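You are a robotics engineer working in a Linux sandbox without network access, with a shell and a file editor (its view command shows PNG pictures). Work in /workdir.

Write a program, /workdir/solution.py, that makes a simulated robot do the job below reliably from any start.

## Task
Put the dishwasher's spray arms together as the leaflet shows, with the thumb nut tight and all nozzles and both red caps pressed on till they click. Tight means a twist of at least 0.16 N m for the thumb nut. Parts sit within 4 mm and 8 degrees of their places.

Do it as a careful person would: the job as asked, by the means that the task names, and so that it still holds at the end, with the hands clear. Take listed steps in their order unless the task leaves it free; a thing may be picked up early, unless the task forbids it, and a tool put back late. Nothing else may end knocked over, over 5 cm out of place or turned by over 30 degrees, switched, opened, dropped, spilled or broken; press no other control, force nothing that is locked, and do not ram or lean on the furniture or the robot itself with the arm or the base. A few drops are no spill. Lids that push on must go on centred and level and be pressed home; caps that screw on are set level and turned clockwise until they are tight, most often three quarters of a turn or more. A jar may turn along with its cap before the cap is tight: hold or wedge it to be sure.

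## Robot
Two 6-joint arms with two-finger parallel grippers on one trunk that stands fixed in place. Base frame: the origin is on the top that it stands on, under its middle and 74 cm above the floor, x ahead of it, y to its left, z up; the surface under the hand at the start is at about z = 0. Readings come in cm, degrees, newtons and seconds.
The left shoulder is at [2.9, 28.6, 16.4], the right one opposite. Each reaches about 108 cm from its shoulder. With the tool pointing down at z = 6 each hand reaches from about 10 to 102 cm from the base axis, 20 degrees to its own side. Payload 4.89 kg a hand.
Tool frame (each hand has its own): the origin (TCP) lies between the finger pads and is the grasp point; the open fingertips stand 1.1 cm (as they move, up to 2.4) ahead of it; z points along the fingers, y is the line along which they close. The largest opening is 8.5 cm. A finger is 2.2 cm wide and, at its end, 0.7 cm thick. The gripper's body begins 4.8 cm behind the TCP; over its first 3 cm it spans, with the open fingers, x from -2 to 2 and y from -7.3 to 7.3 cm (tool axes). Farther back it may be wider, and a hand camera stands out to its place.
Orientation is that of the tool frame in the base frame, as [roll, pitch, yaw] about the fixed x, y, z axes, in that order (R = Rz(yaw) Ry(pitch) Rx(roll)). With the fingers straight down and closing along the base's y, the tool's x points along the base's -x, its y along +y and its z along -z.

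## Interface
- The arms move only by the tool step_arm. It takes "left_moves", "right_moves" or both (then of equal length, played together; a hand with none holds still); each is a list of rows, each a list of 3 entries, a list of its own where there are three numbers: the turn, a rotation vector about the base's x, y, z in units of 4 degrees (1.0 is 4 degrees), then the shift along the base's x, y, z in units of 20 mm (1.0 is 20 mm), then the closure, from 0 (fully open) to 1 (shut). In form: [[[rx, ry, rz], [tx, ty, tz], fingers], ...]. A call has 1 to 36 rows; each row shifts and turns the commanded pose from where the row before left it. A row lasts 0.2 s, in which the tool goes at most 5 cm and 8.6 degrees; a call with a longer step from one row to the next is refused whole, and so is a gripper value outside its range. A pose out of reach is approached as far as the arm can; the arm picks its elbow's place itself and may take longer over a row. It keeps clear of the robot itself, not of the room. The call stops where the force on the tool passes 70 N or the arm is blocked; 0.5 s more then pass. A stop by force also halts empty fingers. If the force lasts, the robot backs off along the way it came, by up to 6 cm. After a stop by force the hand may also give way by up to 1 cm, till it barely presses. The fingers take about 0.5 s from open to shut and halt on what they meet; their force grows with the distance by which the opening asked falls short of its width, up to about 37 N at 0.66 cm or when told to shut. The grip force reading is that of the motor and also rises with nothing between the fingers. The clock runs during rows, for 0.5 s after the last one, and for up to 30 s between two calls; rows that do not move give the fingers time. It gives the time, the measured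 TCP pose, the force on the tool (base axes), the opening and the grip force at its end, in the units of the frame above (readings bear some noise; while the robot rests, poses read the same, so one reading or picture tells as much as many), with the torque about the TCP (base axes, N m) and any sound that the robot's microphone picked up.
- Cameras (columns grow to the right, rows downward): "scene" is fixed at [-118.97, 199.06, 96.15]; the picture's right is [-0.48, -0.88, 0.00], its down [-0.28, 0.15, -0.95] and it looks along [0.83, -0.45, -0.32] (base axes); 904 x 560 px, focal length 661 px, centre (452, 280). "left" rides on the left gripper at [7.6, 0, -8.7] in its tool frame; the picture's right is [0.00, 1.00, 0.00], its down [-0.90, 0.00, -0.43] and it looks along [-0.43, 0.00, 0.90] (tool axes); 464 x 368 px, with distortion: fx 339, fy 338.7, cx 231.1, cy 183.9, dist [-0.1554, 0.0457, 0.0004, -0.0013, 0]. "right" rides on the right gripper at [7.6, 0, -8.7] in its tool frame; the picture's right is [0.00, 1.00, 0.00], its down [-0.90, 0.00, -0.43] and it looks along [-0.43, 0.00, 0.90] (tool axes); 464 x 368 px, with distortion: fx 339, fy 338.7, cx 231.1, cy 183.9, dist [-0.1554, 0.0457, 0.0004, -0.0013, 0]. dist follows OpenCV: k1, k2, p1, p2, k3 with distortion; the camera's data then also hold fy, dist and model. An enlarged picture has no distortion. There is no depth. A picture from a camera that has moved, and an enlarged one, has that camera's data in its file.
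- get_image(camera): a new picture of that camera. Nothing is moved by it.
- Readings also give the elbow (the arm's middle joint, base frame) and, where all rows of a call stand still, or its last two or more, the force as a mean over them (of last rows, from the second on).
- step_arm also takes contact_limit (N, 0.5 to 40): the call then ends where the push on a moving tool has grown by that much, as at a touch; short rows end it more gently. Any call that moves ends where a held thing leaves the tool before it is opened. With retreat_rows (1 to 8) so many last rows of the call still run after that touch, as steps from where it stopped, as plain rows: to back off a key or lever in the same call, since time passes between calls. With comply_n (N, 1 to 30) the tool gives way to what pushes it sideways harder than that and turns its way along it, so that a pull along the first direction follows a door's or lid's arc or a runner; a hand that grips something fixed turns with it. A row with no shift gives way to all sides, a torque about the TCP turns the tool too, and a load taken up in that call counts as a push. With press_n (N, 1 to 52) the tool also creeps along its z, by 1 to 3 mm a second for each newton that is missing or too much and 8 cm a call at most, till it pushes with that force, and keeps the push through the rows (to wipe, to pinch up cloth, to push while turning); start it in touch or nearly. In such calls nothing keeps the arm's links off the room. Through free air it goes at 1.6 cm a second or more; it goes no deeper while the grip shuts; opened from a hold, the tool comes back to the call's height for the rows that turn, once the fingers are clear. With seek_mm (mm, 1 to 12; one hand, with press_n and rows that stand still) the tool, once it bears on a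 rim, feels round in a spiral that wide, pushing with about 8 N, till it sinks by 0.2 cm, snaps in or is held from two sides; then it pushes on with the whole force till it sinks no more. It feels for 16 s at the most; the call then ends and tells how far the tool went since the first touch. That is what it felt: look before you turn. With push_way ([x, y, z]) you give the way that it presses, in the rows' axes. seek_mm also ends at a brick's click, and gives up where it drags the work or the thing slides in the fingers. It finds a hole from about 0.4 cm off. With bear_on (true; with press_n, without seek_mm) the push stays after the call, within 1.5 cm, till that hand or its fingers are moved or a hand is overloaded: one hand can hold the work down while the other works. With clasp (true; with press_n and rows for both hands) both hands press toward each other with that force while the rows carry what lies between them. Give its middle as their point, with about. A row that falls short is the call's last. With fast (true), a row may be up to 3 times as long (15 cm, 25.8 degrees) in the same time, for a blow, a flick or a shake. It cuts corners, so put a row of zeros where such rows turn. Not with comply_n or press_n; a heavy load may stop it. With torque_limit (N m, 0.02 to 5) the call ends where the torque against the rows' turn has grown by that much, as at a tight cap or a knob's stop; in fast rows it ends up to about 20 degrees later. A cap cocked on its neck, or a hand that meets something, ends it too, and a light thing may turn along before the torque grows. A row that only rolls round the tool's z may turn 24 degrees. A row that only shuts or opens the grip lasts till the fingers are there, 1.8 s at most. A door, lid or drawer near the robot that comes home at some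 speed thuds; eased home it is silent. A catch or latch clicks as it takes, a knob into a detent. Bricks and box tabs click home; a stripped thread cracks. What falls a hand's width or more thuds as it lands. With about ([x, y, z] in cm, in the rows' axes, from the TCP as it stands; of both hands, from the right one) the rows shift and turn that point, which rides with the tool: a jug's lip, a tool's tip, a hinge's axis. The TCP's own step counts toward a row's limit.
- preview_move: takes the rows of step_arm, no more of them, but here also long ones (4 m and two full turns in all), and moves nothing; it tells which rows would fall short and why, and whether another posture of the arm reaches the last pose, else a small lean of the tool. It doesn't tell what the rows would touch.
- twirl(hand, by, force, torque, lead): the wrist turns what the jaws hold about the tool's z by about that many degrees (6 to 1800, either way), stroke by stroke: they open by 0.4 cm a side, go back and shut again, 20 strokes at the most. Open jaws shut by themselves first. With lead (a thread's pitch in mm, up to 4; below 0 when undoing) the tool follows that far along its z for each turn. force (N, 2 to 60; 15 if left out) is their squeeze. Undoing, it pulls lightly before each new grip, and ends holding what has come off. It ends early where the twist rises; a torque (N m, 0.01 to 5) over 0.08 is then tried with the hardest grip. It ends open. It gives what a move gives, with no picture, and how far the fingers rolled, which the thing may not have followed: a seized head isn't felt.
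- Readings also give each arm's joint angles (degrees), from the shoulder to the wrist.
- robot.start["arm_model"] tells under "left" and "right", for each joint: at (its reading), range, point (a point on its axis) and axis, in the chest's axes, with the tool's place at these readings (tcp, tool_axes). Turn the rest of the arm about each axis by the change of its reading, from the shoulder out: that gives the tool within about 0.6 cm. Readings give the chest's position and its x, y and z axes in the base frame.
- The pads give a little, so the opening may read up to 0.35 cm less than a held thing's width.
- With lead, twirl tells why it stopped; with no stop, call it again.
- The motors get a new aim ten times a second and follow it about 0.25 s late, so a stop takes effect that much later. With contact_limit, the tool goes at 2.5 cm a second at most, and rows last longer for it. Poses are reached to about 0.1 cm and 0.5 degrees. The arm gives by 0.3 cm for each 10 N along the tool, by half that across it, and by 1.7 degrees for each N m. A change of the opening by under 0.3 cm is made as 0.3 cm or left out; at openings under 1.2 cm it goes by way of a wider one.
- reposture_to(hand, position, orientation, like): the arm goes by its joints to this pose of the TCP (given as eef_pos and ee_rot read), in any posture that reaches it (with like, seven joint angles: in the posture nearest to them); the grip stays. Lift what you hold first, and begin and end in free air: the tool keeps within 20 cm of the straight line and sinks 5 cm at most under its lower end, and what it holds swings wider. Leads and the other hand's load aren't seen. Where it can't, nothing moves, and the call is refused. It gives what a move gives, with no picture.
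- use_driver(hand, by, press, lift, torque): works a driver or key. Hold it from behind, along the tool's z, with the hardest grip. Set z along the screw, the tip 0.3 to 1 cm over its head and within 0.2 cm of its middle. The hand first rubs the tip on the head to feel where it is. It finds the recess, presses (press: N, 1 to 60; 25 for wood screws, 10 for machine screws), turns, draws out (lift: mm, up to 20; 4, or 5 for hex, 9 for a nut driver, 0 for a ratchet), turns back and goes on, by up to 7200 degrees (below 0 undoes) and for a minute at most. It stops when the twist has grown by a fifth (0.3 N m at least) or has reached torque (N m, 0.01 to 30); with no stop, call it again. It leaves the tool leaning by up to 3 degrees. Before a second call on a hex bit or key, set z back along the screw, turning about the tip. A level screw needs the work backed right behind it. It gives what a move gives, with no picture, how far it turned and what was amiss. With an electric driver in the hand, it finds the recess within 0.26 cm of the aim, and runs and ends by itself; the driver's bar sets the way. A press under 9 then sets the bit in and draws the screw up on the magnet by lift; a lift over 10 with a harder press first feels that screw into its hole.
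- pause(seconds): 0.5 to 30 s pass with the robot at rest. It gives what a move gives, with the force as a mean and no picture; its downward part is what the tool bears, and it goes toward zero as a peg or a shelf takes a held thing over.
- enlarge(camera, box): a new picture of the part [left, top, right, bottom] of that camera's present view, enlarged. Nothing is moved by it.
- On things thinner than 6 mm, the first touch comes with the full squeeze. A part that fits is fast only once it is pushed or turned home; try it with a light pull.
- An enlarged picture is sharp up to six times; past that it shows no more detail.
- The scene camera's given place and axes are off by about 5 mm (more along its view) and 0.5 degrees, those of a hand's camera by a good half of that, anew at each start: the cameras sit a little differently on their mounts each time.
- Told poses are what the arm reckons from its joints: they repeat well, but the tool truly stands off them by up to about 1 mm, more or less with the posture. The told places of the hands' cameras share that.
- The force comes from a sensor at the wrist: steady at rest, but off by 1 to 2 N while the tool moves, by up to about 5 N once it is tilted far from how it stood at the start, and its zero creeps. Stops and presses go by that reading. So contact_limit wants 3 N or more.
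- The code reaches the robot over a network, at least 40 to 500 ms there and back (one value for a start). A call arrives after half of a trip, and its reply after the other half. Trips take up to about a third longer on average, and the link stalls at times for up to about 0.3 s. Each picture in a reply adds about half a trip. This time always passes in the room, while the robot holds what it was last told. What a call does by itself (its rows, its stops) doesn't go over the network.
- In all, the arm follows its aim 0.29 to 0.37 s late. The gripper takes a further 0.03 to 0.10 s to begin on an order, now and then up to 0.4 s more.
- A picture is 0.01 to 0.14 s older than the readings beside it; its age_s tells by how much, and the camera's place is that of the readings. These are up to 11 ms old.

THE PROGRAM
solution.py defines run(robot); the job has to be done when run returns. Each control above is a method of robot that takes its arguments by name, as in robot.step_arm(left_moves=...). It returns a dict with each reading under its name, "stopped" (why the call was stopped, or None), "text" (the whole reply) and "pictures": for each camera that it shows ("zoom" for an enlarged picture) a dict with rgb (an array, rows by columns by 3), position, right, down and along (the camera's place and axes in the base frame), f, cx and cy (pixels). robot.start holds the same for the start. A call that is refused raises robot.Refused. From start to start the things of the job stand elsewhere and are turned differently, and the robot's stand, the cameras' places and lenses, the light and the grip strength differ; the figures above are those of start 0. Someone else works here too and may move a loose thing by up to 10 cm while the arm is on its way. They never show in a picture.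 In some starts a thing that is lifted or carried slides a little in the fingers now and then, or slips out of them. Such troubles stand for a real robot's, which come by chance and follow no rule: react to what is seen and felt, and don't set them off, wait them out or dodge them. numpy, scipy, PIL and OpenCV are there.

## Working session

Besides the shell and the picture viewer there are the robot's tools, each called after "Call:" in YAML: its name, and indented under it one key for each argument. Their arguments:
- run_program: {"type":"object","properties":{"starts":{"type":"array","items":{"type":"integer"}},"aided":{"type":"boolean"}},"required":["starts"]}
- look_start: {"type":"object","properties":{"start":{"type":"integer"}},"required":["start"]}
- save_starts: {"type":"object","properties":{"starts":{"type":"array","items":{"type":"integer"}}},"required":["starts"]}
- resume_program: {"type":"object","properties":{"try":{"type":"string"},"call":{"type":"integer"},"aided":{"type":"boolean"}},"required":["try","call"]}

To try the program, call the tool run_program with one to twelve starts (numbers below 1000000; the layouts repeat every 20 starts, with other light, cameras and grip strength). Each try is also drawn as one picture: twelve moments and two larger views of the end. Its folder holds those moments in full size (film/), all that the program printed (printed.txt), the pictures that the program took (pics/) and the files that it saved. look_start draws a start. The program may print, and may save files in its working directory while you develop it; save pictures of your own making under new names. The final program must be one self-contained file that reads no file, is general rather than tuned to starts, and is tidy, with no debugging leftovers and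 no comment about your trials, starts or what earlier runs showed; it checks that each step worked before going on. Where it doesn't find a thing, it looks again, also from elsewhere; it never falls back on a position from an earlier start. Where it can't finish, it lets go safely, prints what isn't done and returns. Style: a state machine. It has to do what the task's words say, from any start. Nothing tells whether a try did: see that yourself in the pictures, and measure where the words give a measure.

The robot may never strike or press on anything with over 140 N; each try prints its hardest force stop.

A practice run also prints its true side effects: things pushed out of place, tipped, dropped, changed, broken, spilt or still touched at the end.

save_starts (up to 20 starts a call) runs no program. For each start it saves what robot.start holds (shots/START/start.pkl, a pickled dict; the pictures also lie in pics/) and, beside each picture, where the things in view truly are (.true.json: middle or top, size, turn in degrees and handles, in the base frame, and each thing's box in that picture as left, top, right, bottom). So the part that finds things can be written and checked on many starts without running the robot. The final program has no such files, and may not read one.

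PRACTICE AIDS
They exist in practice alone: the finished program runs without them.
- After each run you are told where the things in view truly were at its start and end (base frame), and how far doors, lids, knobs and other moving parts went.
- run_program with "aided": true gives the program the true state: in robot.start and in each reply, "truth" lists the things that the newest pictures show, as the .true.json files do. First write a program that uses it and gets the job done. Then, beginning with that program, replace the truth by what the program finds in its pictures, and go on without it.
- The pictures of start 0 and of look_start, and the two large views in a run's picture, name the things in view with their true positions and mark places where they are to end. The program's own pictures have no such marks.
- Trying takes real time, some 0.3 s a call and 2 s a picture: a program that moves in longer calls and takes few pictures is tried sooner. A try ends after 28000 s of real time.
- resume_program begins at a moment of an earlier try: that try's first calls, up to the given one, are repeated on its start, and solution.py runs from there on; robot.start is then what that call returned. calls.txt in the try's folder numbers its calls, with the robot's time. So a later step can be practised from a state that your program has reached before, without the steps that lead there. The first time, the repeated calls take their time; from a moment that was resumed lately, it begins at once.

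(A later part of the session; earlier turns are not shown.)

View /tmp/m.png

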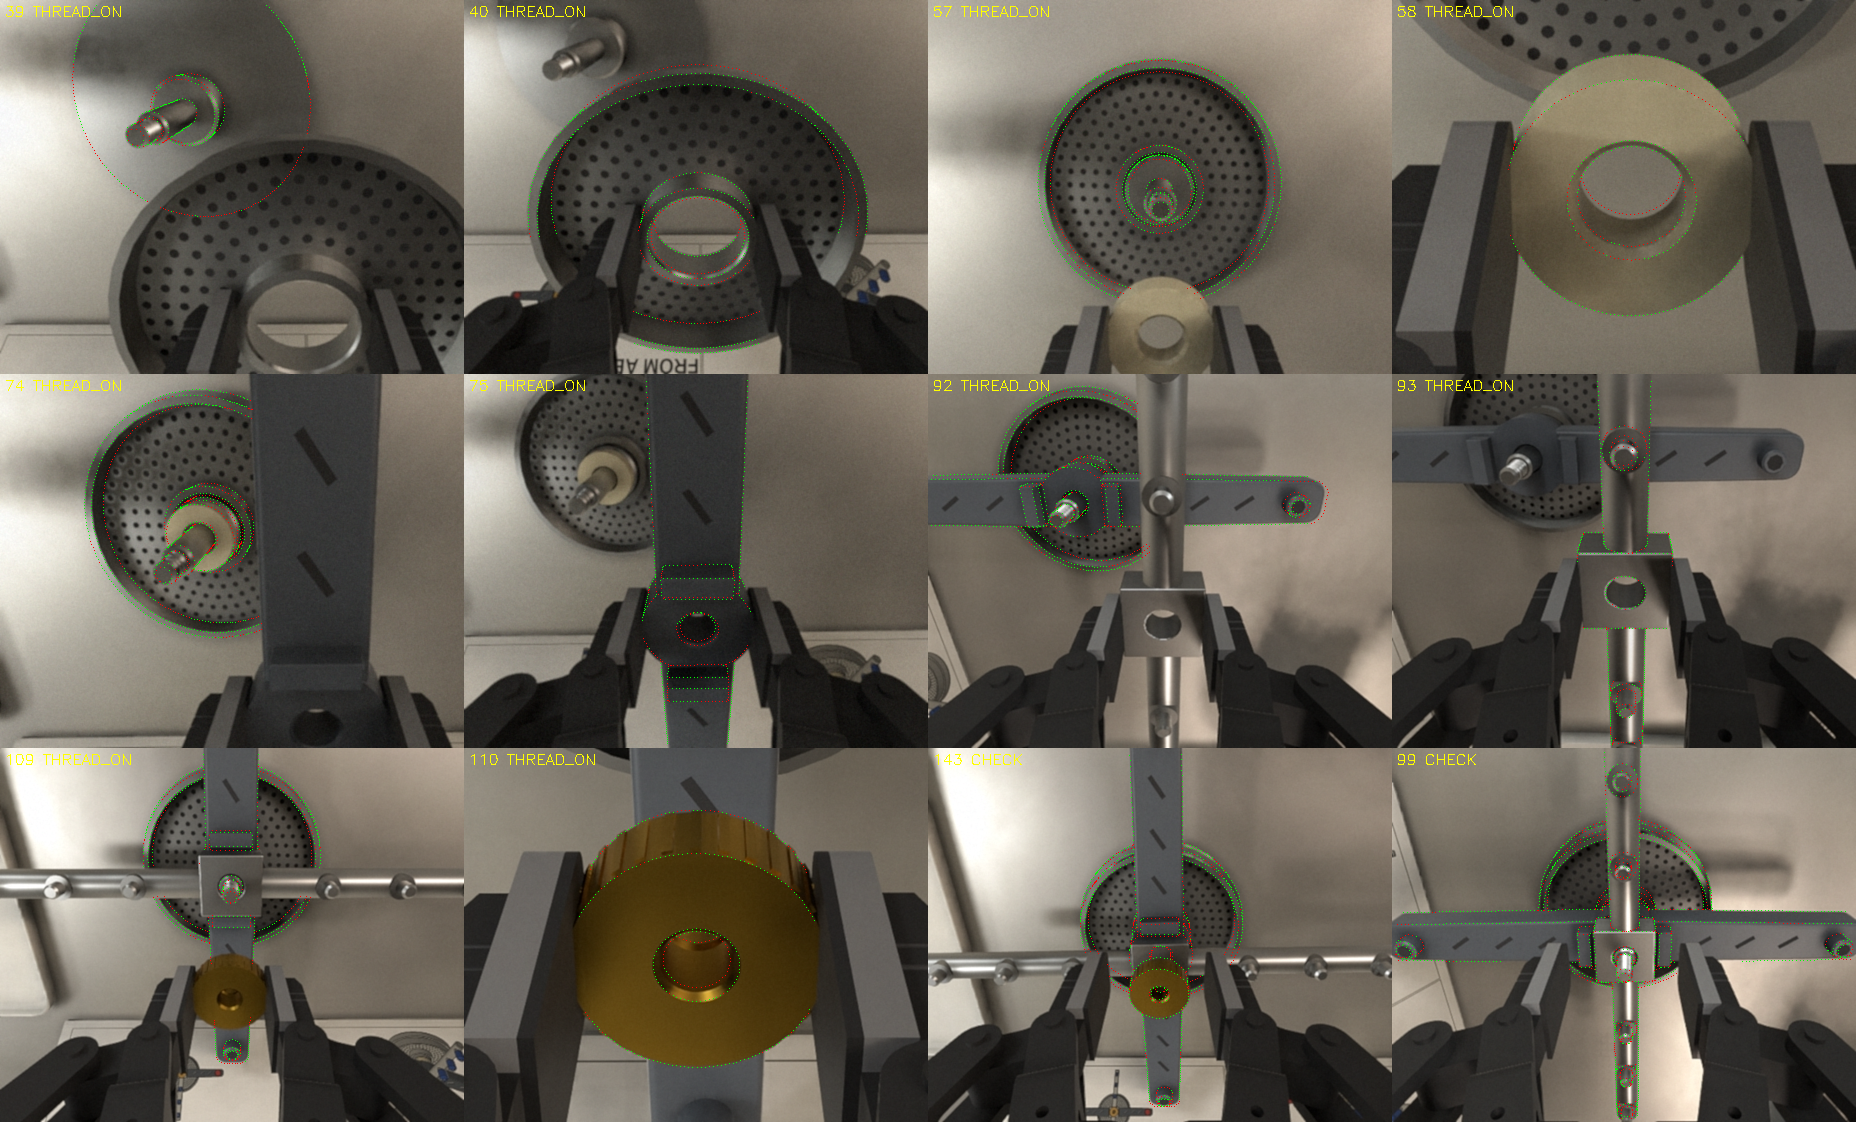

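```bash
cd /workdir; wc -l src/*.py dev/*; cat src/1_shapes.py
```

```text
  343 src/1_shapes.py
  311 src/2_vision.py
  175 src/3_motion.py
  559 src/4_job.py
    6 dev/build.sh
   78 dev/dims.py
   84 dev/hook.py
   48 dev/lib0.py
   66 dev/lib1.py
   45 dev/meas.py
   13 dev/mont.py
   22 dev/pick1.py
    7 dev/show.py
   10 dev/t1.py
   16 dev/t2.py
    8 dev/t3.py
   10 dev/t4.py
   48 dev/vt.py
 1849 total
"""Put the dishwasher's spray arms together as the leaflet shows.

The leaflet's order is: filter screen, bearing ring, wash arm and rinse arm onto the spindle,
then the thumb nut, two red caps and six nozzles. Parts are found by fitting their edges in the
hand cameras' pictures. Lengths are in cm, angles in degrees and forces in N, in the base frame.
"""
import copy
import itertools
import re
from dataclasses import dataclass
from enum import Enum, auto

import cv2
import numpy as np
from scipy.optimize import least_squares
from scipy.spatial.transform import Rotation

UP = np.array([0.0, 0.0, 1.0])


# ---------------------------------------------------------------------------------- poses

def turn(axis, degrees):
    return Rotation.from_euler(axis, degrees, degrees=True).as_matrix()


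def from_rotvec(degrees):
    return Rotation.from_rotvec(degrees, degrees=True).as_matrix()


def to_rotvec(matrix):
    return Rotation.from_matrix(matrix).as_rotvec(degrees=True)


def heading(degrees):
    return turn("z", degrees)[:, 0]


def bearing(vector):
    return float(np.degrees(np.arctan2(vector[1], vector[0])))


def wrap(degrees, period=360.0):
    return (degrees + period / 2) % period - period / 2


def unit(vectors):
    return vectors / np.maximum(np.linalg.norm(vectors, axis=-1, keepdims=True), 1e-9)


def span(a, b):
    """Level distance between two points."""
    return float(np.hypot(a[0] - b[0], a[1] - b[1]))


class Pose:
    """A place p and a turn R; poses compose with @."""

    def __init__(self, p=(0, 0, 0), R=None):
        self.p = np.array(p, float)
        self.R = np.eye(3) if R is None else np.array(R, float)

    def __matmul__(self, other):
        return Pose(self.apply(other.p), self.R @ other.R)

    def inverse(self):
        return Pose(-self.R.T @ self.p, self.R.T)

    def apply(self, points):
        return np.asarray(points, float) @ self.R.T + self.p

    def undo(self, points):
        return (np.asarray(points, float) - self.p) @ self.R

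    def shifted(self, by):
        return Pose(self.p + by, self.R)

    def at_height(self, z):
        return Pose([self.p[0], self.p[1], z], self.R)

    def turned(self, R, about):
        return Pose(about + R @ (self.p - about), R @ self.R)

    @property
    def yaw(self):
        return bearing(self.R[:, 0])

    @property
    def tilt(self):
        return float(np.degrees(np.arccos(np.clip(self.R[2, 2], -1, 1))))


# --------------------------------------------------------------------------------- solids

def line_edge(a, b, spacing):
    count = max(1, int(round(np.linalg.norm(b - a) / spacing)))
    points = a + np.outer((np.arange(count) + 0.5) / count, b - a)
    return points, np.tile(unit(b - a), (count, 1))


def circle_edge(r, z, spacing):
    count = max(10, int(2 * np.pi * r / spacing))
    angle = np.arange(count) * 2 * np.pi / count
    cos, sin = np.cos(angle), np.sin(angle)
    return np.c_[r * cos, r * sin, np.full(count, z)], np.c_[-sin, cos, np.zeros(count)]


class Turned:
    """A solid of revolution about its z: its outline and its bore as (r, z), bottom to top."""

    def __init__(self, outline, bore=(), pose=None):
        self.outline = np.array(outline, float)
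        self.bore = np.array(bore, float).reshape(-1, 2)
        self.pose = pose or Pose()
        self.middle = UP * self.outline[[0, -1], 1].mean()
        self.reach = np.linalg.norm(self.outline - [0, self.middle[2]], axis=1).max()

    def holds(self, points, margin):
        r, z = np.hypot(points[..., 0], points[..., 1]), points[..., 2]
        radii, heights = self.outline.T
        inside = (z > heights[0] + margin) & (z < heights[-1] - margin)
        inside &= r < np.minimum(np.interp(z + margin, heights, radii),
                                 np.interp(z - margin, heights, radii)) - margin
        if len(self.bore):
            inside &= r > np.interp(z, self.bore[:, 1], self.bore[:, 0]) + margin
        return inside

    def edges(self, eye, spacing):
        found = [circle_edge(r, z, spacing) for r, z in np.vstack([self.outline, self.bore])]
        reach, toward = max(np.hypot(eye[0], eye[1]), 1e-6), np.arctan2(eye[1], eye[0])
        for (r0, z0), (r1, z1) in zip(self.outline, self.outline[1:]):
            if z1 - z0 < 0.3:
                continue
            cos = (r0 + (eye[2] - z0) * (r1 - r0) / (z1 - z0)) / reach
            if abs(cos) < 1:
                for angle in (toward - np.arccos(cos), toward + np.arccos(cos)):
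                    out = np.array([np.cos(angle), np.sin(angle), 0])
                    found.append(line_edge(r0 * out + z0 * UP, r1 * out + z1 * UP, spacing))
        return found


class Prism:
    """A convex outline, counter-clockwise in its xy, drawn out from z0 to z1."""

    def __init__(self, outline, z0, z1, pose=None, sharp=True):
        self.outline = np.array(outline, float)
        self.z0, self.z1, self.sharp = z0, z1, sharp
        self.pose = pose or Pose()
        sides = np.roll(self.outline, -1, axis=0) - self.outline
        self.normals = unit(np.c_[sides[:, 1], -sides[:, 0]])
        self.limits = np.sum(self.normals * self.outline, axis=1)
        self.middle = np.r_[self.outline.mean(axis=0), (z0 + z1) / 2]
        self.reach = np.hypot(np.linalg.norm(self.outline - self.middle[:2], axis=1).max(), (z1 - z0) / 2)

    def holds(self, points, margin):
        inside = (points[..., 2] > self.z0 + margin) & (points[..., 2] < self.z1 - margin)
        inside[inside] = np.all(points[inside][:, :2] @ self.normals.T < self.limits - margin, axis=1)
        return inside

    def edges(self, eye, spacing):
        found = []
        for a, b in zip(self.outline, np.roll(self.outline, -1, axis=0)):
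            found += [line_edge(np.r_[a, z], np.r_[b, z], spacing) for z in (self.z0, self.z1)]
            if self.sharp:
                found.append(line_edge(np.r_[a, self.z0], np.r_[a, self.z1], spacing))
        return found


class Mark:
    """A circle that shows on a part but hides nothing."""

    def __init__(self, r, at):
        self.r, self.pose = r, Pose(at)
        self.middle, self.reach = np.zeros(3), 0.0

    def holds(self, points, margin):
        return np.zeros(points.shape[:-1], bool)

    def edges(self, eye, spacing):
        return [circle_edge(self.r, 0, spacing)]


def box(x0, x1, y0, y1, z0, z1):
    return Prism([(x0, y0), (x1, y0), (x1, y1), (x0, y1)], z0, z1)


# ---------------------------------------------------------------------------------- parts

@dataclass(eq=False)
class Kind:
    """A kind of part. Its frame lies in the middle of its underside, x along an arm."""
    name: str
    solids: list
    radius: float
    height: float
    circles: tuple = ()       # (r, z) of the circles by which it is spotted from above
    hue: tuple = None         # or the colour by which it is spotted: middle and half width
    spots: int = 5            # how many of the likeliest circles are tried
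    match: float = 0.3        # the share of its edges that has to be found
    long: bool = False
    width: float = 0.0        # between the fingers
    grip_z: float = 0.0       # the fingertips' height over its underside
    seat_z: float = 0.0       # its underside's height on the spindle
    leeway: float = 0.0       # how far above that it may be let go
    peek: tuple = (0, 0)      # how far it is held aside, along the tool's x and y, to show its place
    fixed_z: bool = False     # it stands on the table itself
    stubs: tuple = ()         # distances of an arm's stubs from its middle
    stub_top: float = 0.0
    stub_foot: float = 0.0
    hold_at: float = 0.0      # where an arm is held while its other half is pressed
    hold_z: float = 0.0
    hold_width: float = 0.0


HALVES = (Pose(), Pose(R=turn("z", 180)))


def wash_arm_solids():
    solids = [Turned([(1.95, 0), (1.95, 1.8)], [(0.62, 0), (0.62, 1.68), (0.73, 1.8)])]
    blade = [(1.35, -1.38), (13.5, -1.18), (13.98, -0.7), (13.98, 0.7), (13.5, 1.18), (1.35, 1.38)]
    lug = [(1.65, 1.8), (2.55, 1.8), (2.55, 2.65), (1.9, 2.65), (1.65, 2.4)]
    for half in HALVES:
        solids += [Prism(blade, 0.08, 1.72, half, sharp=False),
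                   Prism(lug, -1.08, 1.08, half @ Pose(R=turn("x", 90))),
                   Turned([(0.6, 1.8), (0.6, 2.55), (0.48, 2.65)], pose=half @ Pose([12.2, 0, 0])),
                   Mark(0.38, half.apply([12.2, 0, 2.65]))]
    return solids


def rinse_arm_solids():
    solids = [box(-1.6, 1.6, -1.6, 1.6, 0, 1.6), Mark(0.7, [0, 0, 1.6])]
    for half in HALVES:
        solids.append(Turned([(0.77, 1.6), (0.77, 13.98), (0.64, 14.1)],
                             pose=half @ Pose([0, 0, 0.8], turn("y", 90))))
        for r in (5.1, 8.8, 12.5):
            solids.append(Turned([(0.65, 1.3), (0.65, 1.65), (0.375, 1.651), (0.375, 2.38), (0.26, 2.5)],
                                 pose=half @ Pose([r, 0, 0])))
    return solids


FOOT = Kind(
    "spindle foot",
    [Turned([(6, 0), (6, 1.2)]), Turned([(1.6, 1.2), (1.6, 2.85), (1.45, 3.0)]),
     Turned([(0.6, 3.0), (0.6, 7.42), (0.44, 7.58)]), Turned([(0.39, 7.58), (0.39, 8.92), (0.27, 9.1)])],
    6.0, 9.1, circles=((6, 1.2), (1.55, 2.9)), fixed_z=True)
SCREEN = Kind(
    "filter screen",
    [Turned([(5.7, 0), (5.7, 1.4)], [(5.4, 0.2), (5.4, 1.4)]),
     Turned([(2.06, 0.2), (2.06, 1.3)], [(1.63, 0.2), (1.63, 1.18), (1.75, 1.3)])],
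    5.7, 1.4, circles=((5.55, 1.4), (2.05, 1.2), (1.65, 1.2)), match=0.38,
    width=4.1, grip_z=0.42, seat_z=1.2, leeway=0.9, peek=(5, 5.5))
RING = Kind(
    "bearing ring", [Turned([(1.5, 0), (1.5, 1.0)], [(0.64, 0), (0.64, 0.88), (0.76, 1.0)])],
    1.5, 1.0, circles=((1.5, 1.0), (0.7, 1.0)), match=0.6,
    width=2.93, grip_z=0.18, seat_z=3.0, leeway=1.0, peek=(3, 0))
WASH = Kind(
    "wash arm", wash_arm_solids(), 14.0, 2.65, circles=((0.65, 1.8), (1.95, 1.8)), long=True,
    match=0.42, width=3.9, grip_z=0.3, seat_z=4.0, leeway=1.0, peek=(3, 5), stubs=(12.2,), stub_top=2.65, stub_foot=1.8,
    hold_at=9.3, hold_z=0.3, hold_width=2.5)
RINSE = Kind(
    "rinse arm", rinse_arm_solids(), 14.1, 2.5, circles=((0.68, 1.6),), spots=10, match=0.25, long=True,
    width=3.2, grip_z=0.6, seat_z=5.8, leeway=0.55, peek=(3, 5), stubs=(5.1, 8.8, 12.5), stub_top=2.5, stub_foot=1.65,
    hold_at=10.65, hold_z=-0.1, hold_width=1.54)
NUT = Kind(
    "thumb nut",
    [Turned([(1.5, 0.4), (1.5, 1.5)], [(0.4, 0.4), (0.4, 1.38), (0.51, 1.5)]), Turned([(0.85, 0), (0.85, 0.4)])],
    1.5, 1.5, hue=(42, 14), match=0.5, width=2.9, grip_z=0.45, seat_z=7.5, leeway=1.1, peek=(3, 0))
CAP = Kind(
    "red cap", [Turned([(1.05, 0), (1.05, 1.3), (0.9, 1.45)]), Mark(0.66, [0, 0, 0])],
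    1.05, 1.45, hue=(3, 14), match=0.5, width=2.1, grip_z=0.2, peek=(2, 0))
NOZZLE = Kind(
    "nozzle",
    [Turned([(0.75, 0), (0.75, 1.3), (0.375, 1.7)]), Mark(0.12, [0, 0, 1.7]), Mark(0.44, [0, 0, 0])],
    0.75, 1.7, hue=(218, 25), match=0.35, width=1.5, grip_z=0.2, peek=(1.5, 0))


@dataclass(eq=False)
class Body:
    """A part at a pose, with the share of its edges that its last fit found."""
    kind: Kind
    pose: Pose
    match: float = 0.0

    @property
    def middle(self):
        return self.pose.apply(UP * self.kind.height / 2)


def joined(parts):
    """One kind made of several, each at a pose; it is spotted as the foot or the screen on it is."""
    solids, circles = [], ()
    for kind, pose in parts:
        for solid in kind.solids:
            solids.append(copy.copy(solid))
            solids[-1].pose = pose @ solid.pose
        if kind in (FOOT, SCREEN):
            circles = tuple((r, z + pose.p[2]) for r, z in kind.circles)
    long = any(kind.long for kind, _ in parts)
    return Kind("assembly", solids, FOOT.radius, FOOT.height, circles, match=0.25, long=long, fixed_z=True)


def core(body):
    """Points along an arm, or the middle of a round part, and how far it reaches round them."""
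    if not body.kind.long:
        return body.middle[None], body.kind.radius
    return body.pose.apply(np.outer(np.linspace(-13, 13, 27), [1, 0, 0])), 1.0


def overlap(body, other):
    """Whether two bodies would stand well within each other."""
    (points, radius), (other_points, other_radius) = core(body), core(other)
    gaps = np.linalg.norm(points[:, None, :2] - other_points[None, :, :2], axis=2)
    return gaps.min() < 0.7 * (radius + other_radius)


def fingertip(gap):
    """How far the fingertips stand ahead of the TCP at an opening."""
    return 1.1 + np.sqrt(5.715 ** 2 - (gap / 2 - 0.55) ** 2) - np.sqrt(5.715 ** 2 - 3.7 ** 2)


def fingers(tool, gap):
    """The gripper, as a thing that hides others."""
    tip, y = fingertip(gap), gap / 2
    solids = []
    for half in HALVES:
        for block in (box(-1.2, 1.2, y - 0.1, y + 0.85, tip - 4, tip + 0.1),
                      box(-1.1, 1.1, y, y + 2.0, tip - 4, tip - 0.7),
                      box(-2.1, 2.1, y - 0.2, y + 6, tip - 9, tip - 3.2)):
            block.pose = half
            solids.append(block)
    return Body(Kind("fingers", solids, 0, 0), tool)


def has_room(tool, gap, bodies):
    """Whether the gripper can come down to a pose without meeting one of the bodies."""
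    points = [(body.pose @ solid.pose).apply(at)
              for body in bodies if span(body.middle, tool.p) < 24
              for solid in body.kind.solids for at, _ in solid.edges(50 * UP, 0.4)]
    if not points:
        return True
    points = np.vstack([np.vstack(points) - rise * UP for rise in (0, 1.5, 3, 5)])
    return not any(solid.holds((tool @ solid.pose).undo(points), -0.15).any()
                   for solid in fingers(tool, gap).kind.solids)
```

```bash
cd /workdir; cat src/2_vision.py
```

```text
# --------------------------------------------------------------------------------- vision

SIGHT_STEPS = np.r_[np.arange(0.07, 1.2, 0.09), 1.25 * 1.13 ** np.arange(22)]


def grain_field(image, sigma):
    """Gradients, their noise level, and each pixel's edge direction as (cos 2a, sin 2a)."""
    smooth = cv2.GaussianBlur(image, (0, 0), sigma)
    gx = cv2.Sobel(smooth, cv2.CV_32F, 1, 0, scale=1 / 8)
    gy = cv2.Sobel(smooth, cv2.CV_32F, 0, 1, scale=1 / 8)
    xx, yy, xy = (gx * gx).sum(2), (gy * gy).sum(2), (gx * gy).sum(2)
    noise = float(np.clip(2.2 * np.sqrt(np.percentile(xx + yy, 35)), 0.9, 4.0))
    total = xx + yy + noise ** 2
    return gx, gy, noise, np.dstack([(xx - yy) / total, 2 * xy / total])


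def lookup(image, pixels):
    """The image's values at pixels given as an array of rows by columns by 2."""
    pixels = np.ascontiguousarray(pixels, np.float32)
    return cv2.remap(image, pixels, None, cv2.INTER_LINEAR, borderMode=cv2.BORDER_REPLICATE)


class Camera:
    """A picture's camera: as told, and moved on its mount by a shift and a turn."""

    def __init__(self, data, mount=np.zeros(6)):
        axes = np.column_stack([data["right"], data["down"], data["along"]])
        self.told = Pose(data["position"], Rotation.from_matrix(axes).as_matrix())
        self.size = np.array(data["rgb"].shape[1::-1])
        self.focal = np.array([data["f"], data.get("fy", data["f"])], float)
        self.centre = np.array([data["cx"], data["cy"]], float)
        self.dist = np.array(data.get("dist", np.zeros(5)), float)
        self.remount(mount)

    def remount(self, mount):
        self.pose = self.told @ Pose(mount[:3], from_rotvec(mount[3:]))

    def project(self, points):
        local = self.pose.undo(points)
        depth = np.maximum(local[..., 2], 0.5)
        x, y = np.clip(local[..., 0] / depth, -1.2, 1.2), np.clip(local[..., 1] / depth, -1.2, 1.2)
        k1, k2, p1, p2, k3 = self.dist
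        r2 = x * x + y * y
        scale = 1 + r2 * (k1 + r2 * (k2 + r2 * k3))
        bent = np.stack([x * scale + 2 * p1 * x * y + p2 * (r2 + 2 * x * x),
                         y * scale + 2 * p2 * x * y + p1 * (r2 + 2 * y * y)], axis=-1)
        return bent * self.focal + self.centre

    def on_plane(self, pixel, z):
        """The point at height z that a pixel shows."""
        flat = ((np.asarray(pixel, float) - self.centre) / self.focal).reshape(1, 1, 2)
        ray = self.pose.R @ np.r_[cv2.undistortPoints(flat, np.eye(3), self.dist).ravel(), 1]
        return self.pose.p + ray * (z - self.pose.p[2]) / min(ray[2], -1e-3)

    def scale(self, point):
        """Pixels to the cm at a point."""
        return self.focal[0] / max(self.pose.undo(point)[2], 1.0)


class View(Camera):
    """A picture made ready for fitting, with the things that hide parts of it."""

    def __init__(self, data, mount=np.zeros(6), hiding=()):
        super().__init__(data, mount)
        self.rgb = np.asarray(data["rgb"], np.float32)
        self.hiding = list(hiding)
        self.gx, self.gy, self.noise, self.grain = grain_field(self.rgb, 1.0)

    def within(self, pixels, border=3):
        return np.all((pixels > border) & (pixels < self.size - 1 - border), axis=-1)

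    def sees(self, points, bodies):
        """Which points are in the picture and hidden by none of the bodies."""
        seen = self.within(self.project(points))
        for body in list(bodies) + self.hiding:
            for solid in body.kind.solids:
                frame = body.pose @ solid.pose
                start = frame.undo(points)
                toward = unit(frame.undo(self.pose.p) - start)
                near = seen & (np.linalg.norm(np.cross(solid.middle - start, toward), axis=1) < solid.reach)
                path = start[near, None] + toward[near, None] * SIGHT_STEPS[:, None]
                seen[near] = ~solid.holds(path, 0.012).any(axis=1)
        return seen

    def edges(self, body, others=(), spacing_px=3.5):
        """Points on the body's visible edges and the edges' directions, in its own frame."""
        spacing = max(spacing_px / self.scale(body.middle), 0.05)
        points, tangents = [], []
        for solid in body.kind.solids:
            for at, along in solid.edges((body.pose @ solid.pose).undo(self.pose.p), spacing):
                points.append(solid.pose.apply(at))
                tangents.append(along @ solid.pose.R.T)
        points, tangents = np.vstack(points), np.vstack(tangents)
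        placed = body.pose.apply(points)
        seen = self.sees(placed, [body, *others])
        seen &= np.abs(np.sum(unit(placed - self.pose.p) * (tangents @ body.pose.R.T), axis=1)) < 0.97
        return points[seen], tangents[seen]

    def drawn(self, pose, points, tangents):
        """Pixels and edge normals of a body's edge points."""
        pixels = self.project(pose.apply(points))
        along = unit(self.project(pose.apply(points + 0.01 * tangents)) - pixels)
        return pixels, np.stack([-along[..., 1], along[..., 0]], axis=-1)

    def agreement(self, pixels, normals):
        """How well the picture's edges run as the normals say; pixels is tries by points by 2."""
        grain = lookup(self.grain, pixels)
        nx, ny = normals[..., 0], normals[..., 1]
        return (grain[..., 0] * (nx * nx - ny * ny) + grain[..., 1] * 2 * nx * ny) * self.within(pixels)

    def nearest_edges(self, pixels, normals, reach):
        """For each pixel, the offset along its normal to the likeliest edge, and its strength."""
        offsets = np.arange(-reach - 1, reach + 2.0)
        at = pixels[:, None] + normals[:, None] * offsets[:, None]
        gx, gy = lookup(self.gx, at), lookup(self.gy, at)
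        nx, ny = normals[:, 0, None, None], normals[:, 1, None, None]
        across = np.linalg.norm(gx * nx + gy * ny, axis=2)
        along = np.linalg.norm(gy * nx - gx * ny, axis=2)
        before, middle, after = across[:, :-2], across[:, 1:-1], across[:, 2:]
        strength = middle ** 2 / (middle ** 2 + 4 * along[:, 1:-1] ** 2 + self.noise ** 2)
        strength *= (middle >= before) & (middle > after)
        exact = offsets[1:-1] + (after - before) / (2 * np.maximum(2 * middle - before - after, 1e-6))
        nearness = np.exp(-(offsets[1:-1] / (0.9 * reach)) ** 2)
        rows, best = np.arange(len(pixels)), np.argmax(strength * middle ** 0.3 * nearness, axis=1)
        return np.clip(exact[rows, best], -reach, reach), strength[rows, best]


def slide(body, views, reach, others=(), axes=np.eye(3)[:2]):
    """Shift the body along two axes, by up to reach (one or one each), to where it agrees best."""
    reach = np.broadcast_to(reach, 2)
    step = max(1.2 / max(view.scale(body.middle) for view in views), np.sqrt(reach.prod()) / 28)
    ticks = [np.arange(-count, count + 1) * step for count in np.ceil(reach / step)]
    shifts = np.stack(np.meshgrid(*ticks), axis=-1).reshape(-1, 2) @ axes
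    score = -1e-3 * np.linalg.norm(shifts, axis=1)
    for view in views:
        points, tangents = view.edges(body, others)
        if len(points) < 8:
            continue
        every = max(1, len(points) // 300)
        points, tangents = points[::every], tangents[::every]
        normals = view.drawn(body.pose, points, tangents)[1]
        score += view.agreement(view.project(body.pose.apply(points) + shifts[:, None]), normals).sum(axis=1)
    return Body(body.kind, body.pose.shifted(shifts[np.argmax(score)]))


def swivel(body, views, yaws, others=()):
    """Turn the body about the upright through its middle to where its edges agree best."""
    poses = [body.pose.turned(turn("z", yaw), body.middle) for yaw in yaws]
    score = np.zeros(len(poses))
    for first in range(0, len(poses), 15):
        group = poses[first:first + 15]
        for view in views:
            points, tangents = view.edges(Body(body.kind, group[len(group) // 2]), others, spacing_px=6)
            if len(points):
                pixels, normals = map(np.array, zip(*[view.drawn(pose, points, tangents) for pose in group]))
                score[first:first + 15] += view.agreement(pixels, normals).sum(axis=1) / np.sqrt(len(points))
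    return Body(body.kind, poses[np.argmax(score)])


def refine(body, views, doubt, others=(), axes=np.eye(3), reaches=(5, 4, 3, 2, 2), pivot=None):
    """Fit the body's pose to the pictures' edges.

    doubt gives how far it may be off: three shifts along the axes and three turns about them
    (through the pivot, its middle if none is given); zero keeps that freedom fixed.
    """
    doubt = np.array(doubt, float)
    free = np.flatnonzero(doubt)
    pivot = body.middle if pivot is None else pivot

    def posed(change):
        return body.pose.turned(from_rotvec(axes @ change[3:]), pivot).shifted(axes @ change[:3])

    change, match = np.zeros(6), 0.0
    for count, reach in enumerate(reaches):
        pose = posed(change)
        if count % 2 == 0:
            edges = [view.edges(Body(body.kind, pose), others) for view in views]
        slopes, misses, strengths = [], [], []
        for view, (points, tangents) in zip(views, edges):
            if len(points) == 0:
                continue
            pixels, normals = view.drawn(pose, points, tangents)
            miss, strength = view.nearest_edges(pixels, normals, reach)
            moved = [view.project(posed(change + 0.01 * np.eye(6)[k]).apply(points)) for k in free]
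            slopes.append(np.stack([np.sum((m - pixels) * normals, axis=1) / 0.01 for m in moved], axis=1))
            misses.append(miss)
            strengths.append(strength)
        if sum(map(len, misses)) < 12:
            return Body(body.kind, body.pose, 0.0)
        slope, miss, strength = np.vstack(slopes), np.concatenate(misses), np.concatenate(strengths)
        step = np.zeros(len(free))
        for _ in range(4):
            weight = 0.25 * strength ** 2 / (1 + ((miss - slope @ step) / (0.4 * reach)) ** 2)
            step = np.linalg.solve(slope.T @ (slope * weight[:, None]) + np.diag(doubt[free] ** -2),
                                   slope.T @ (weight * miss) - change[free] / doubt[free] ** 2)
        change[free] += step
        match = float(np.mean((np.abs(miss - slope @ step) < 1.3) & (strength > 0.45)))
    return Body(body.kind, posed(change), match)


def level_doubt(kind, z=0.0, tilt=0.0):
    return (1, 1, z, tilt, tilt, 10 if kind.long else 0)


def locate(body, views, reach, others=(), z=0.0, tilt=0.0):
    """Find a body that lies within reach of where it is thought to be."""
    return refine(slide(body, views, reach, others), views, level_doubt(body.kind, z, tilt), others)


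def circle_spots(view, circles, floor, count):
    """The likeliest middles of level circles (r, z) that stand on the floor."""
    cell = max(1.1 / view.scale(view.on_plane(view.size / 2, floor)), 0.06)
    middle = view.on_plane(view.size / 2, floor)
    ticks = np.arange(-230, 231) * cell
    grid = np.stack(np.meshgrid(middle[0] + ticks, middle[1] + ticks), axis=-1)
    score = np.zeros(grid.shape[:2], np.float32)
    for r, z in circles:
        pixels = view.project(np.dstack([grid, np.full(score.shape, floor + z)]))
        seen = view.within(pixels)
        grain = grain_field(lookup(view.rgb, pixels), 1.0)[3] * seen[..., None]
        half = int(r / cell) + 2
        x, y = np.meshgrid(*[np.arange(-half, half + 1.0)] * 2)
        radius = np.maximum(np.hypot(x, y), 1e-6)
        band = np.maximum(1 - np.abs(radius - r / cell) / 1.2, 0)
        for layer, way in enumerate((x * x - y * y, 2 * x * y)):
            score += cv2.filter2D(grain[..., layer].astype(np.float32), -1, band * way / radius ** 2 / band.sum(),
                                  borderType=cv2.BORDER_CONSTANT)
    peaks = np.argwhere((score == cv2.dilate(score, np.ones((13, 13)))) & (score > 0.12 * len(circles)))
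    peaks = sorted(peaks, key=lambda at: -score[tuple(at)])[:count]
    return [np.r_[grid[tuple(at)], floor] for at in peaks]


def colour_mask(view, kind):
    """Where the picture has the part's colour, once its cast is taken out."""
    rgb = cv2.GaussianBlur(view.rgb, (0, 0), 0.8)
    flat = rgb[::4, ::4].reshape(-1, 3)
    pale = flat[(np.ptp(flat, axis=1) < 0.42 * flat.max(axis=1)) & (flat.max(axis=1) > 70) & (flat.max(axis=1) < 245)]
    cast = np.median(pale / pale.mean(axis=1, keepdims=True), axis=0) if len(pale) > 50 else np.ones(3)
    hue, purity, value = cv2.split(cv2.cvtColor((rgb / cast / 255).astype(np.float32), cv2.COLOR_RGB2HSV))
    return (np.abs(wrap(hue - kind.hue[0])) < kind.hue[1]) & (purity > 0.45) & (value > 0.13)


def colour_spots(view, kind, floor):
    """The middles of patches that have the part's colour and about its size."""
    mask = cv2.morphologyEx(colour_mask(view, kind).astype(np.uint8), cv2.MORPH_CLOSE, np.ones((3, 3)))
    _, _, stats, middles = cv2.connectedComponentsWithStats(mask)
    spots = []
    for (_, _, wide, high, area), pixel in zip(stats[1:], middles[1:]):
        spot = view.on_plane(pixel, floor + kind.height / 2)
        size = kind.radius * view.scale(spot)
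        if 0.3 < area / (np.pi * size ** 2) < 3.6 and max(wide, high) < 6 * size:
            spots.append(spot)
    return spots


def distinct(bodies):
    """The bodies by their match, less those that lie where a better one of their kind does."""
    kept = []
    for body in sorted(bodies, key=lambda body: -body.match):
        if all(other.kind is not body.kind or span(other.middle, body.middle) > body.kind.radius for other in kept):
            kept.append(body)
    return kept


def sight(view, kind, floor):
    """The parts of a kind that a picture from above shows, the likeliest first."""
    spots = colour_spots(view, kind, floor) if kind.hue else circle_spots(view, kind.circles, floor, kind.spots)
    bodies = [Body(kind, Pose([spot[0], spot[1], floor])) for spot in spots]
    if kind.long:
        bodies = [swivel(body, [view], np.arange(0, 180, 2)) for body in bodies]
        bodies = [slide(body, [view], (13, 1), axes=body.pose.R.T[:2]) for body in bodies]
        bodies = [swivel(body, [view], np.arange(-7, 8)) for body in bodies]
    bodies = [locate(body, [view], 0.5) for body in bodies]
    return distinct(body for body in bodies if body.match > kind.match)


def calibrate(views, bodies):
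    """How the camera truly sits on its mount, from several views of parts that lie still."""
    mount, mount_doubt = np.zeros(6), np.array([0.3, 0.3, 0.3, 0.4, 0.4, 0.4])
    marks = [np.array([[x, 0, body.kind.height / 2] for r in (0, *body.kind.stubs[-1:]) for x in {r, -r}])
             for body in bodies]
    places = [body.pose.apply(mark) for body, mark in zip(bodies, marks)]
    starts = np.cumsum([0] + [len(mark) for mark in marks])
    points = np.vstack(places)
    for reach in (1.0, 0.3):
        sightings = []
        for view in views:
            numbers, pixels = [], []
            for body, mark, first in zip(bodies, marks, starts):
                found = locate(body, [view], reach)
                for number, pixel in enumerate(view.project(found.pose.apply(mark)), first):
                    if found.match > body.kind.match and view.within(pixel, 10):
                        numbers.append(number)
                        pixels.append(pixel)
            sightings.append((view, numbers, np.reshape(pixels, (-1, 2))))

        def misses(guess):
            moved = points + np.c_[guess[6:].reshape(-1, 2), np.zeros(len(points))]
            found = [0.3 * guess[:6] / mount_doubt, 0.1 * guess[6:]]
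            for view, numbers, pixels in sightings:
                view.remount(guess[:6])
                found.append((view.project(moved[numbers]) - pixels).ravel())
            return np.concatenate(found)

        mount = least_squares(misses, np.r_[mount, np.zeros(2 * len(points))], loss="cauchy", f_scale=0.7).x[:6]
        for view in views:
            view.remount(mount)
        bodies = [locate(body, views, 0.8) for body in bodies]
    return mount, bodies
```

```bash
cd /workdir; cat src/3_motion.py
```

```text
# --------------------------------------------------------------------------------- motion

DOWN = np.diag([-1.0, 1.0, -1.0])
CAMERA_LEAN = 25.5      # at this lean of the tool its camera looks straight down
TRAVEL_Z = 14.0         # a tool at this height clears the assembly, also with a part in it
MOST_ROWS = 36


class Dropped(Exception):
    """The part has left the fingers."""


class Hindered(Exception):
    """A move did not get where it should."""


def tool_turn(yaw=0.0, lean=0.0, roll=0.0):
    """The tool's turn: fingers down, then leaning its camera's side down, then yawed."""
    return turn("ZYX", [yaw, lean, roll]) @ DOWN


class Hand:
    """An arm's readings, the pose that it was last told, and what it holds."""

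    def __init__(self, name, start):
        self.name, self.side = name, 1 if name == "left" else -1
        self.read(start)
        self.aim = self.tool
        self.closure = 0.0
        self.held = None        # a Body in the tool's frame
        self.mount = np.zeros(6)
        self.camera = Camera(start["pictures"][name])
        self.eye = self.tool.inverse() @ self.camera.told
        self.base = np.add(start["arm_model"][name]["point"][0], start["chest position"])

    def read(self, reply):
        self.tool = Pose(reply[f"{self.name}_eef_pos"], turn("xyz", reply[f"{self.name}_ee_rot"]))
        self.force = np.array(reply[f"{self.name}_wrist_force"], float)
        self.gap = reply[f"{self.name}_finger_gap"]
        self.joints = reply[f"{self.name}_joint angles"]

    @property
    def load(self):
        """The held part where it is now, as a list of none or one."""
        return [Body(self.held.kind, self.tool @ self.held.pose)] if self.held else []

    def angles(self, pose, near=None):
        """Yaw, lean and roll, with the yaw unwound to the middle of the wrist's range or near a yaw."""
        near = -35.0 * self.side if near is None else near
        yaw, lean, roll = Rotation.from_matrix(pose.R @ DOWN).as_euler("ZYX", degrees=True)
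        return np.array([near + wrap(yaw - near), lean, roll])

    def rows(self, path, stride, swing=8.0):
        """The rows that lead from the aim through the poses of the path."""
        place, angles = self.aim.p, self.angles(self.aim, self.side * (self.joints[6] - self.joints[0]))
        rows = []
        for pose in path:
            shift, change = pose.p - place, self.angles(pose) - angles
            count = int(np.ceil(max(np.linalg.norm(shift) / stride, np.linalg.norm(change) / swing) - 1e-3))
            for k in range(count):
                before, after = (tool_turn(*(angles + change * n / count)) for n in (k, k + 1))
                rows.append([(to_rotvec(after @ before.T) / 4).tolist(), (shift / count / 2).tolist(), self.closure])
            place, angles = pose.p, angles + change
        return rows

    def viewpoint(self, point, distance, yaw=0.0, lean=0.0):
        """The tool's pose at which its camera looks at the point."""
        R = tool_turn(yaw, lean)
        return Pose(point - R @ self.eye.apply(distance * UP), R)


class Rig:
    """The robot: moves that are checked, and pictures that are ready for fitting."""

    def __init__(self, robot):
        self.robot = robot
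        self.hands = [Hand(name, robot.start) for name in ("left", "right")]
        self.clicked = False

    def other(self, hand):
        return self.hands[hand is self.hands[0]]

    def nearer(self, point):
        return min(self.hands, key=lambda hand: span(hand.base, point))

    def call(self, control, **arguments):
        reply = getattr(self.robot, control)(**arguments)
        for hand in self.hands:
            hand.read(reply)
        self.clicked |= bool(re.search(r"heard:.*(snap|click)", reply["text"]))
        return reply

    @staticmethod
    def together(rows, count):
        """The hands' rows as step_arm takes them, filled up to count with rows that stand still."""
        return {f"{hand.name}_moves": own + [[[0, 0, 0], [0, 0, 0], hand.closure]] * (count - len(own))
                for hand, own in rows.items()}

    def play(self, paths, stride, rest=1, **limits):
        """Take each hand through its poses, and tell whether they got through."""
        rows = {hand: hand.rows(path, stride) for hand, path in paths.items()}
        count = max(max(map(len, rows.values())) + rest, 1)
        moves, stopped, short = self.together(rows, count), None, False
        for first in range(0, count, MOST_ROWS):
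            reply = self.call("step_arm", **{key: own[first:first + MOST_ROWS] for key, own in moves.items()}, **limits)
            stopped, short = reply["stopped"], "out of reach" in reply["text"]
            if stopped or short:
                break
        for hand, path in paths.items():
            hand.aim = hand.tool if stopped or short else path[-1]
        for hand in self.hands:
            if hand.held and (hand.gap < hand.held.kind.width - 0.4 or "left the tool" in (stopped or "")):
                raise Dropped
        return not (stopped or short)

    def go_together(self, paths, stride=4.0):
        """Move through free air. The readings at the end also show where the aims truly are."""
        if not self.play(paths, stride):
            raise Hindered("a move fell short")
        for hand in paths:
            miss, twist = hand.tool.p - hand.aim.p, to_rotvec(hand.tool.R @ hand.aim.R.T)
            share = 1.0 if np.linalg.norm(miss) > 0.3 or np.linalg.norm(twist) > 2 else 0.3
            hand.aim = Pose(hand.aim.p + share * miss, from_rotvec(share * twist) @ hand.aim.R)

    def go(self, hand, *path, stride=3.0):
        self.go_together({hand: path}, stride)

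    @staticmethod
    def route(hand, goal):
        """The way to a pose at a height where nothing stands."""
        z = max(TRAVEL_Z, hand.aim.p[2], goal.p[2])
        return [hand.aim.at_height(z), goal.at_height(z), goal]

    def travel(self, hand, goal):
        self.go(hand, *self.route(hand, goal), stride=3.0 if hand.held else 4.0)

    def feel(self, hand, goal, force):
        """Move slowly till the goal or a touch; returns how far above the goal the tool has stopped."""
        self.play({hand: [goal]}, 0.4, rest=0, contact_limit=force)
        return hand.tool.p[2] - goal.p[2]

    def reaches(self, hand, *path):
        rows = {hand: hand.rows(path, 15.0, 30.0)}
        reply = self.robot.preview_move(**self.together(rows, max(len(rows[hand]), 1)))
        return "fall short" not in reply["text"]

    def set_fingers(self, hand, gap):
        """Set the opening that the hand's next rows ask for."""
        hand.closure = float(np.clip(1 - gap / 8.5, 0, 1))

    def grip(self, hand, gap=0.0):
        self.set_fingers(hand, gap)
        self.play({hand: [hand.aim]}, 1.0)

    def release(self, hand, width):
        hand.held = None
        self.grip(hand, width + 1.1)

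    def view(self, hand, data):
        return View(data, hand.mount, [fingers(hand.tool, hand.gap)])

    def picture(self, hand):
        return self.view(hand, self.robot.get_image(camera=hand.name)["pictures"][hand.name])

    def zoom(self, hand, point, radius):
        """An enlarged picture that shows about this radius round the point."""
        camera = hand.camera
        camera.told = hand.tool @ hand.eye
        camera.remount(hand.mount)
        half = camera.size / 2 * np.clip(radius * camera.scale(point) / (camera.size[1] / 2), 1 / 6, 1)
        middle = np.clip(camera.project(point), half, camera.size - half)
        box = [int(round(edge)) for edge in np.r_[middle - half, middle + half]]
        return self.view(hand, self.robot.enlarge(camera=hand.name, box=box)["pictures"]["zoom"])
```

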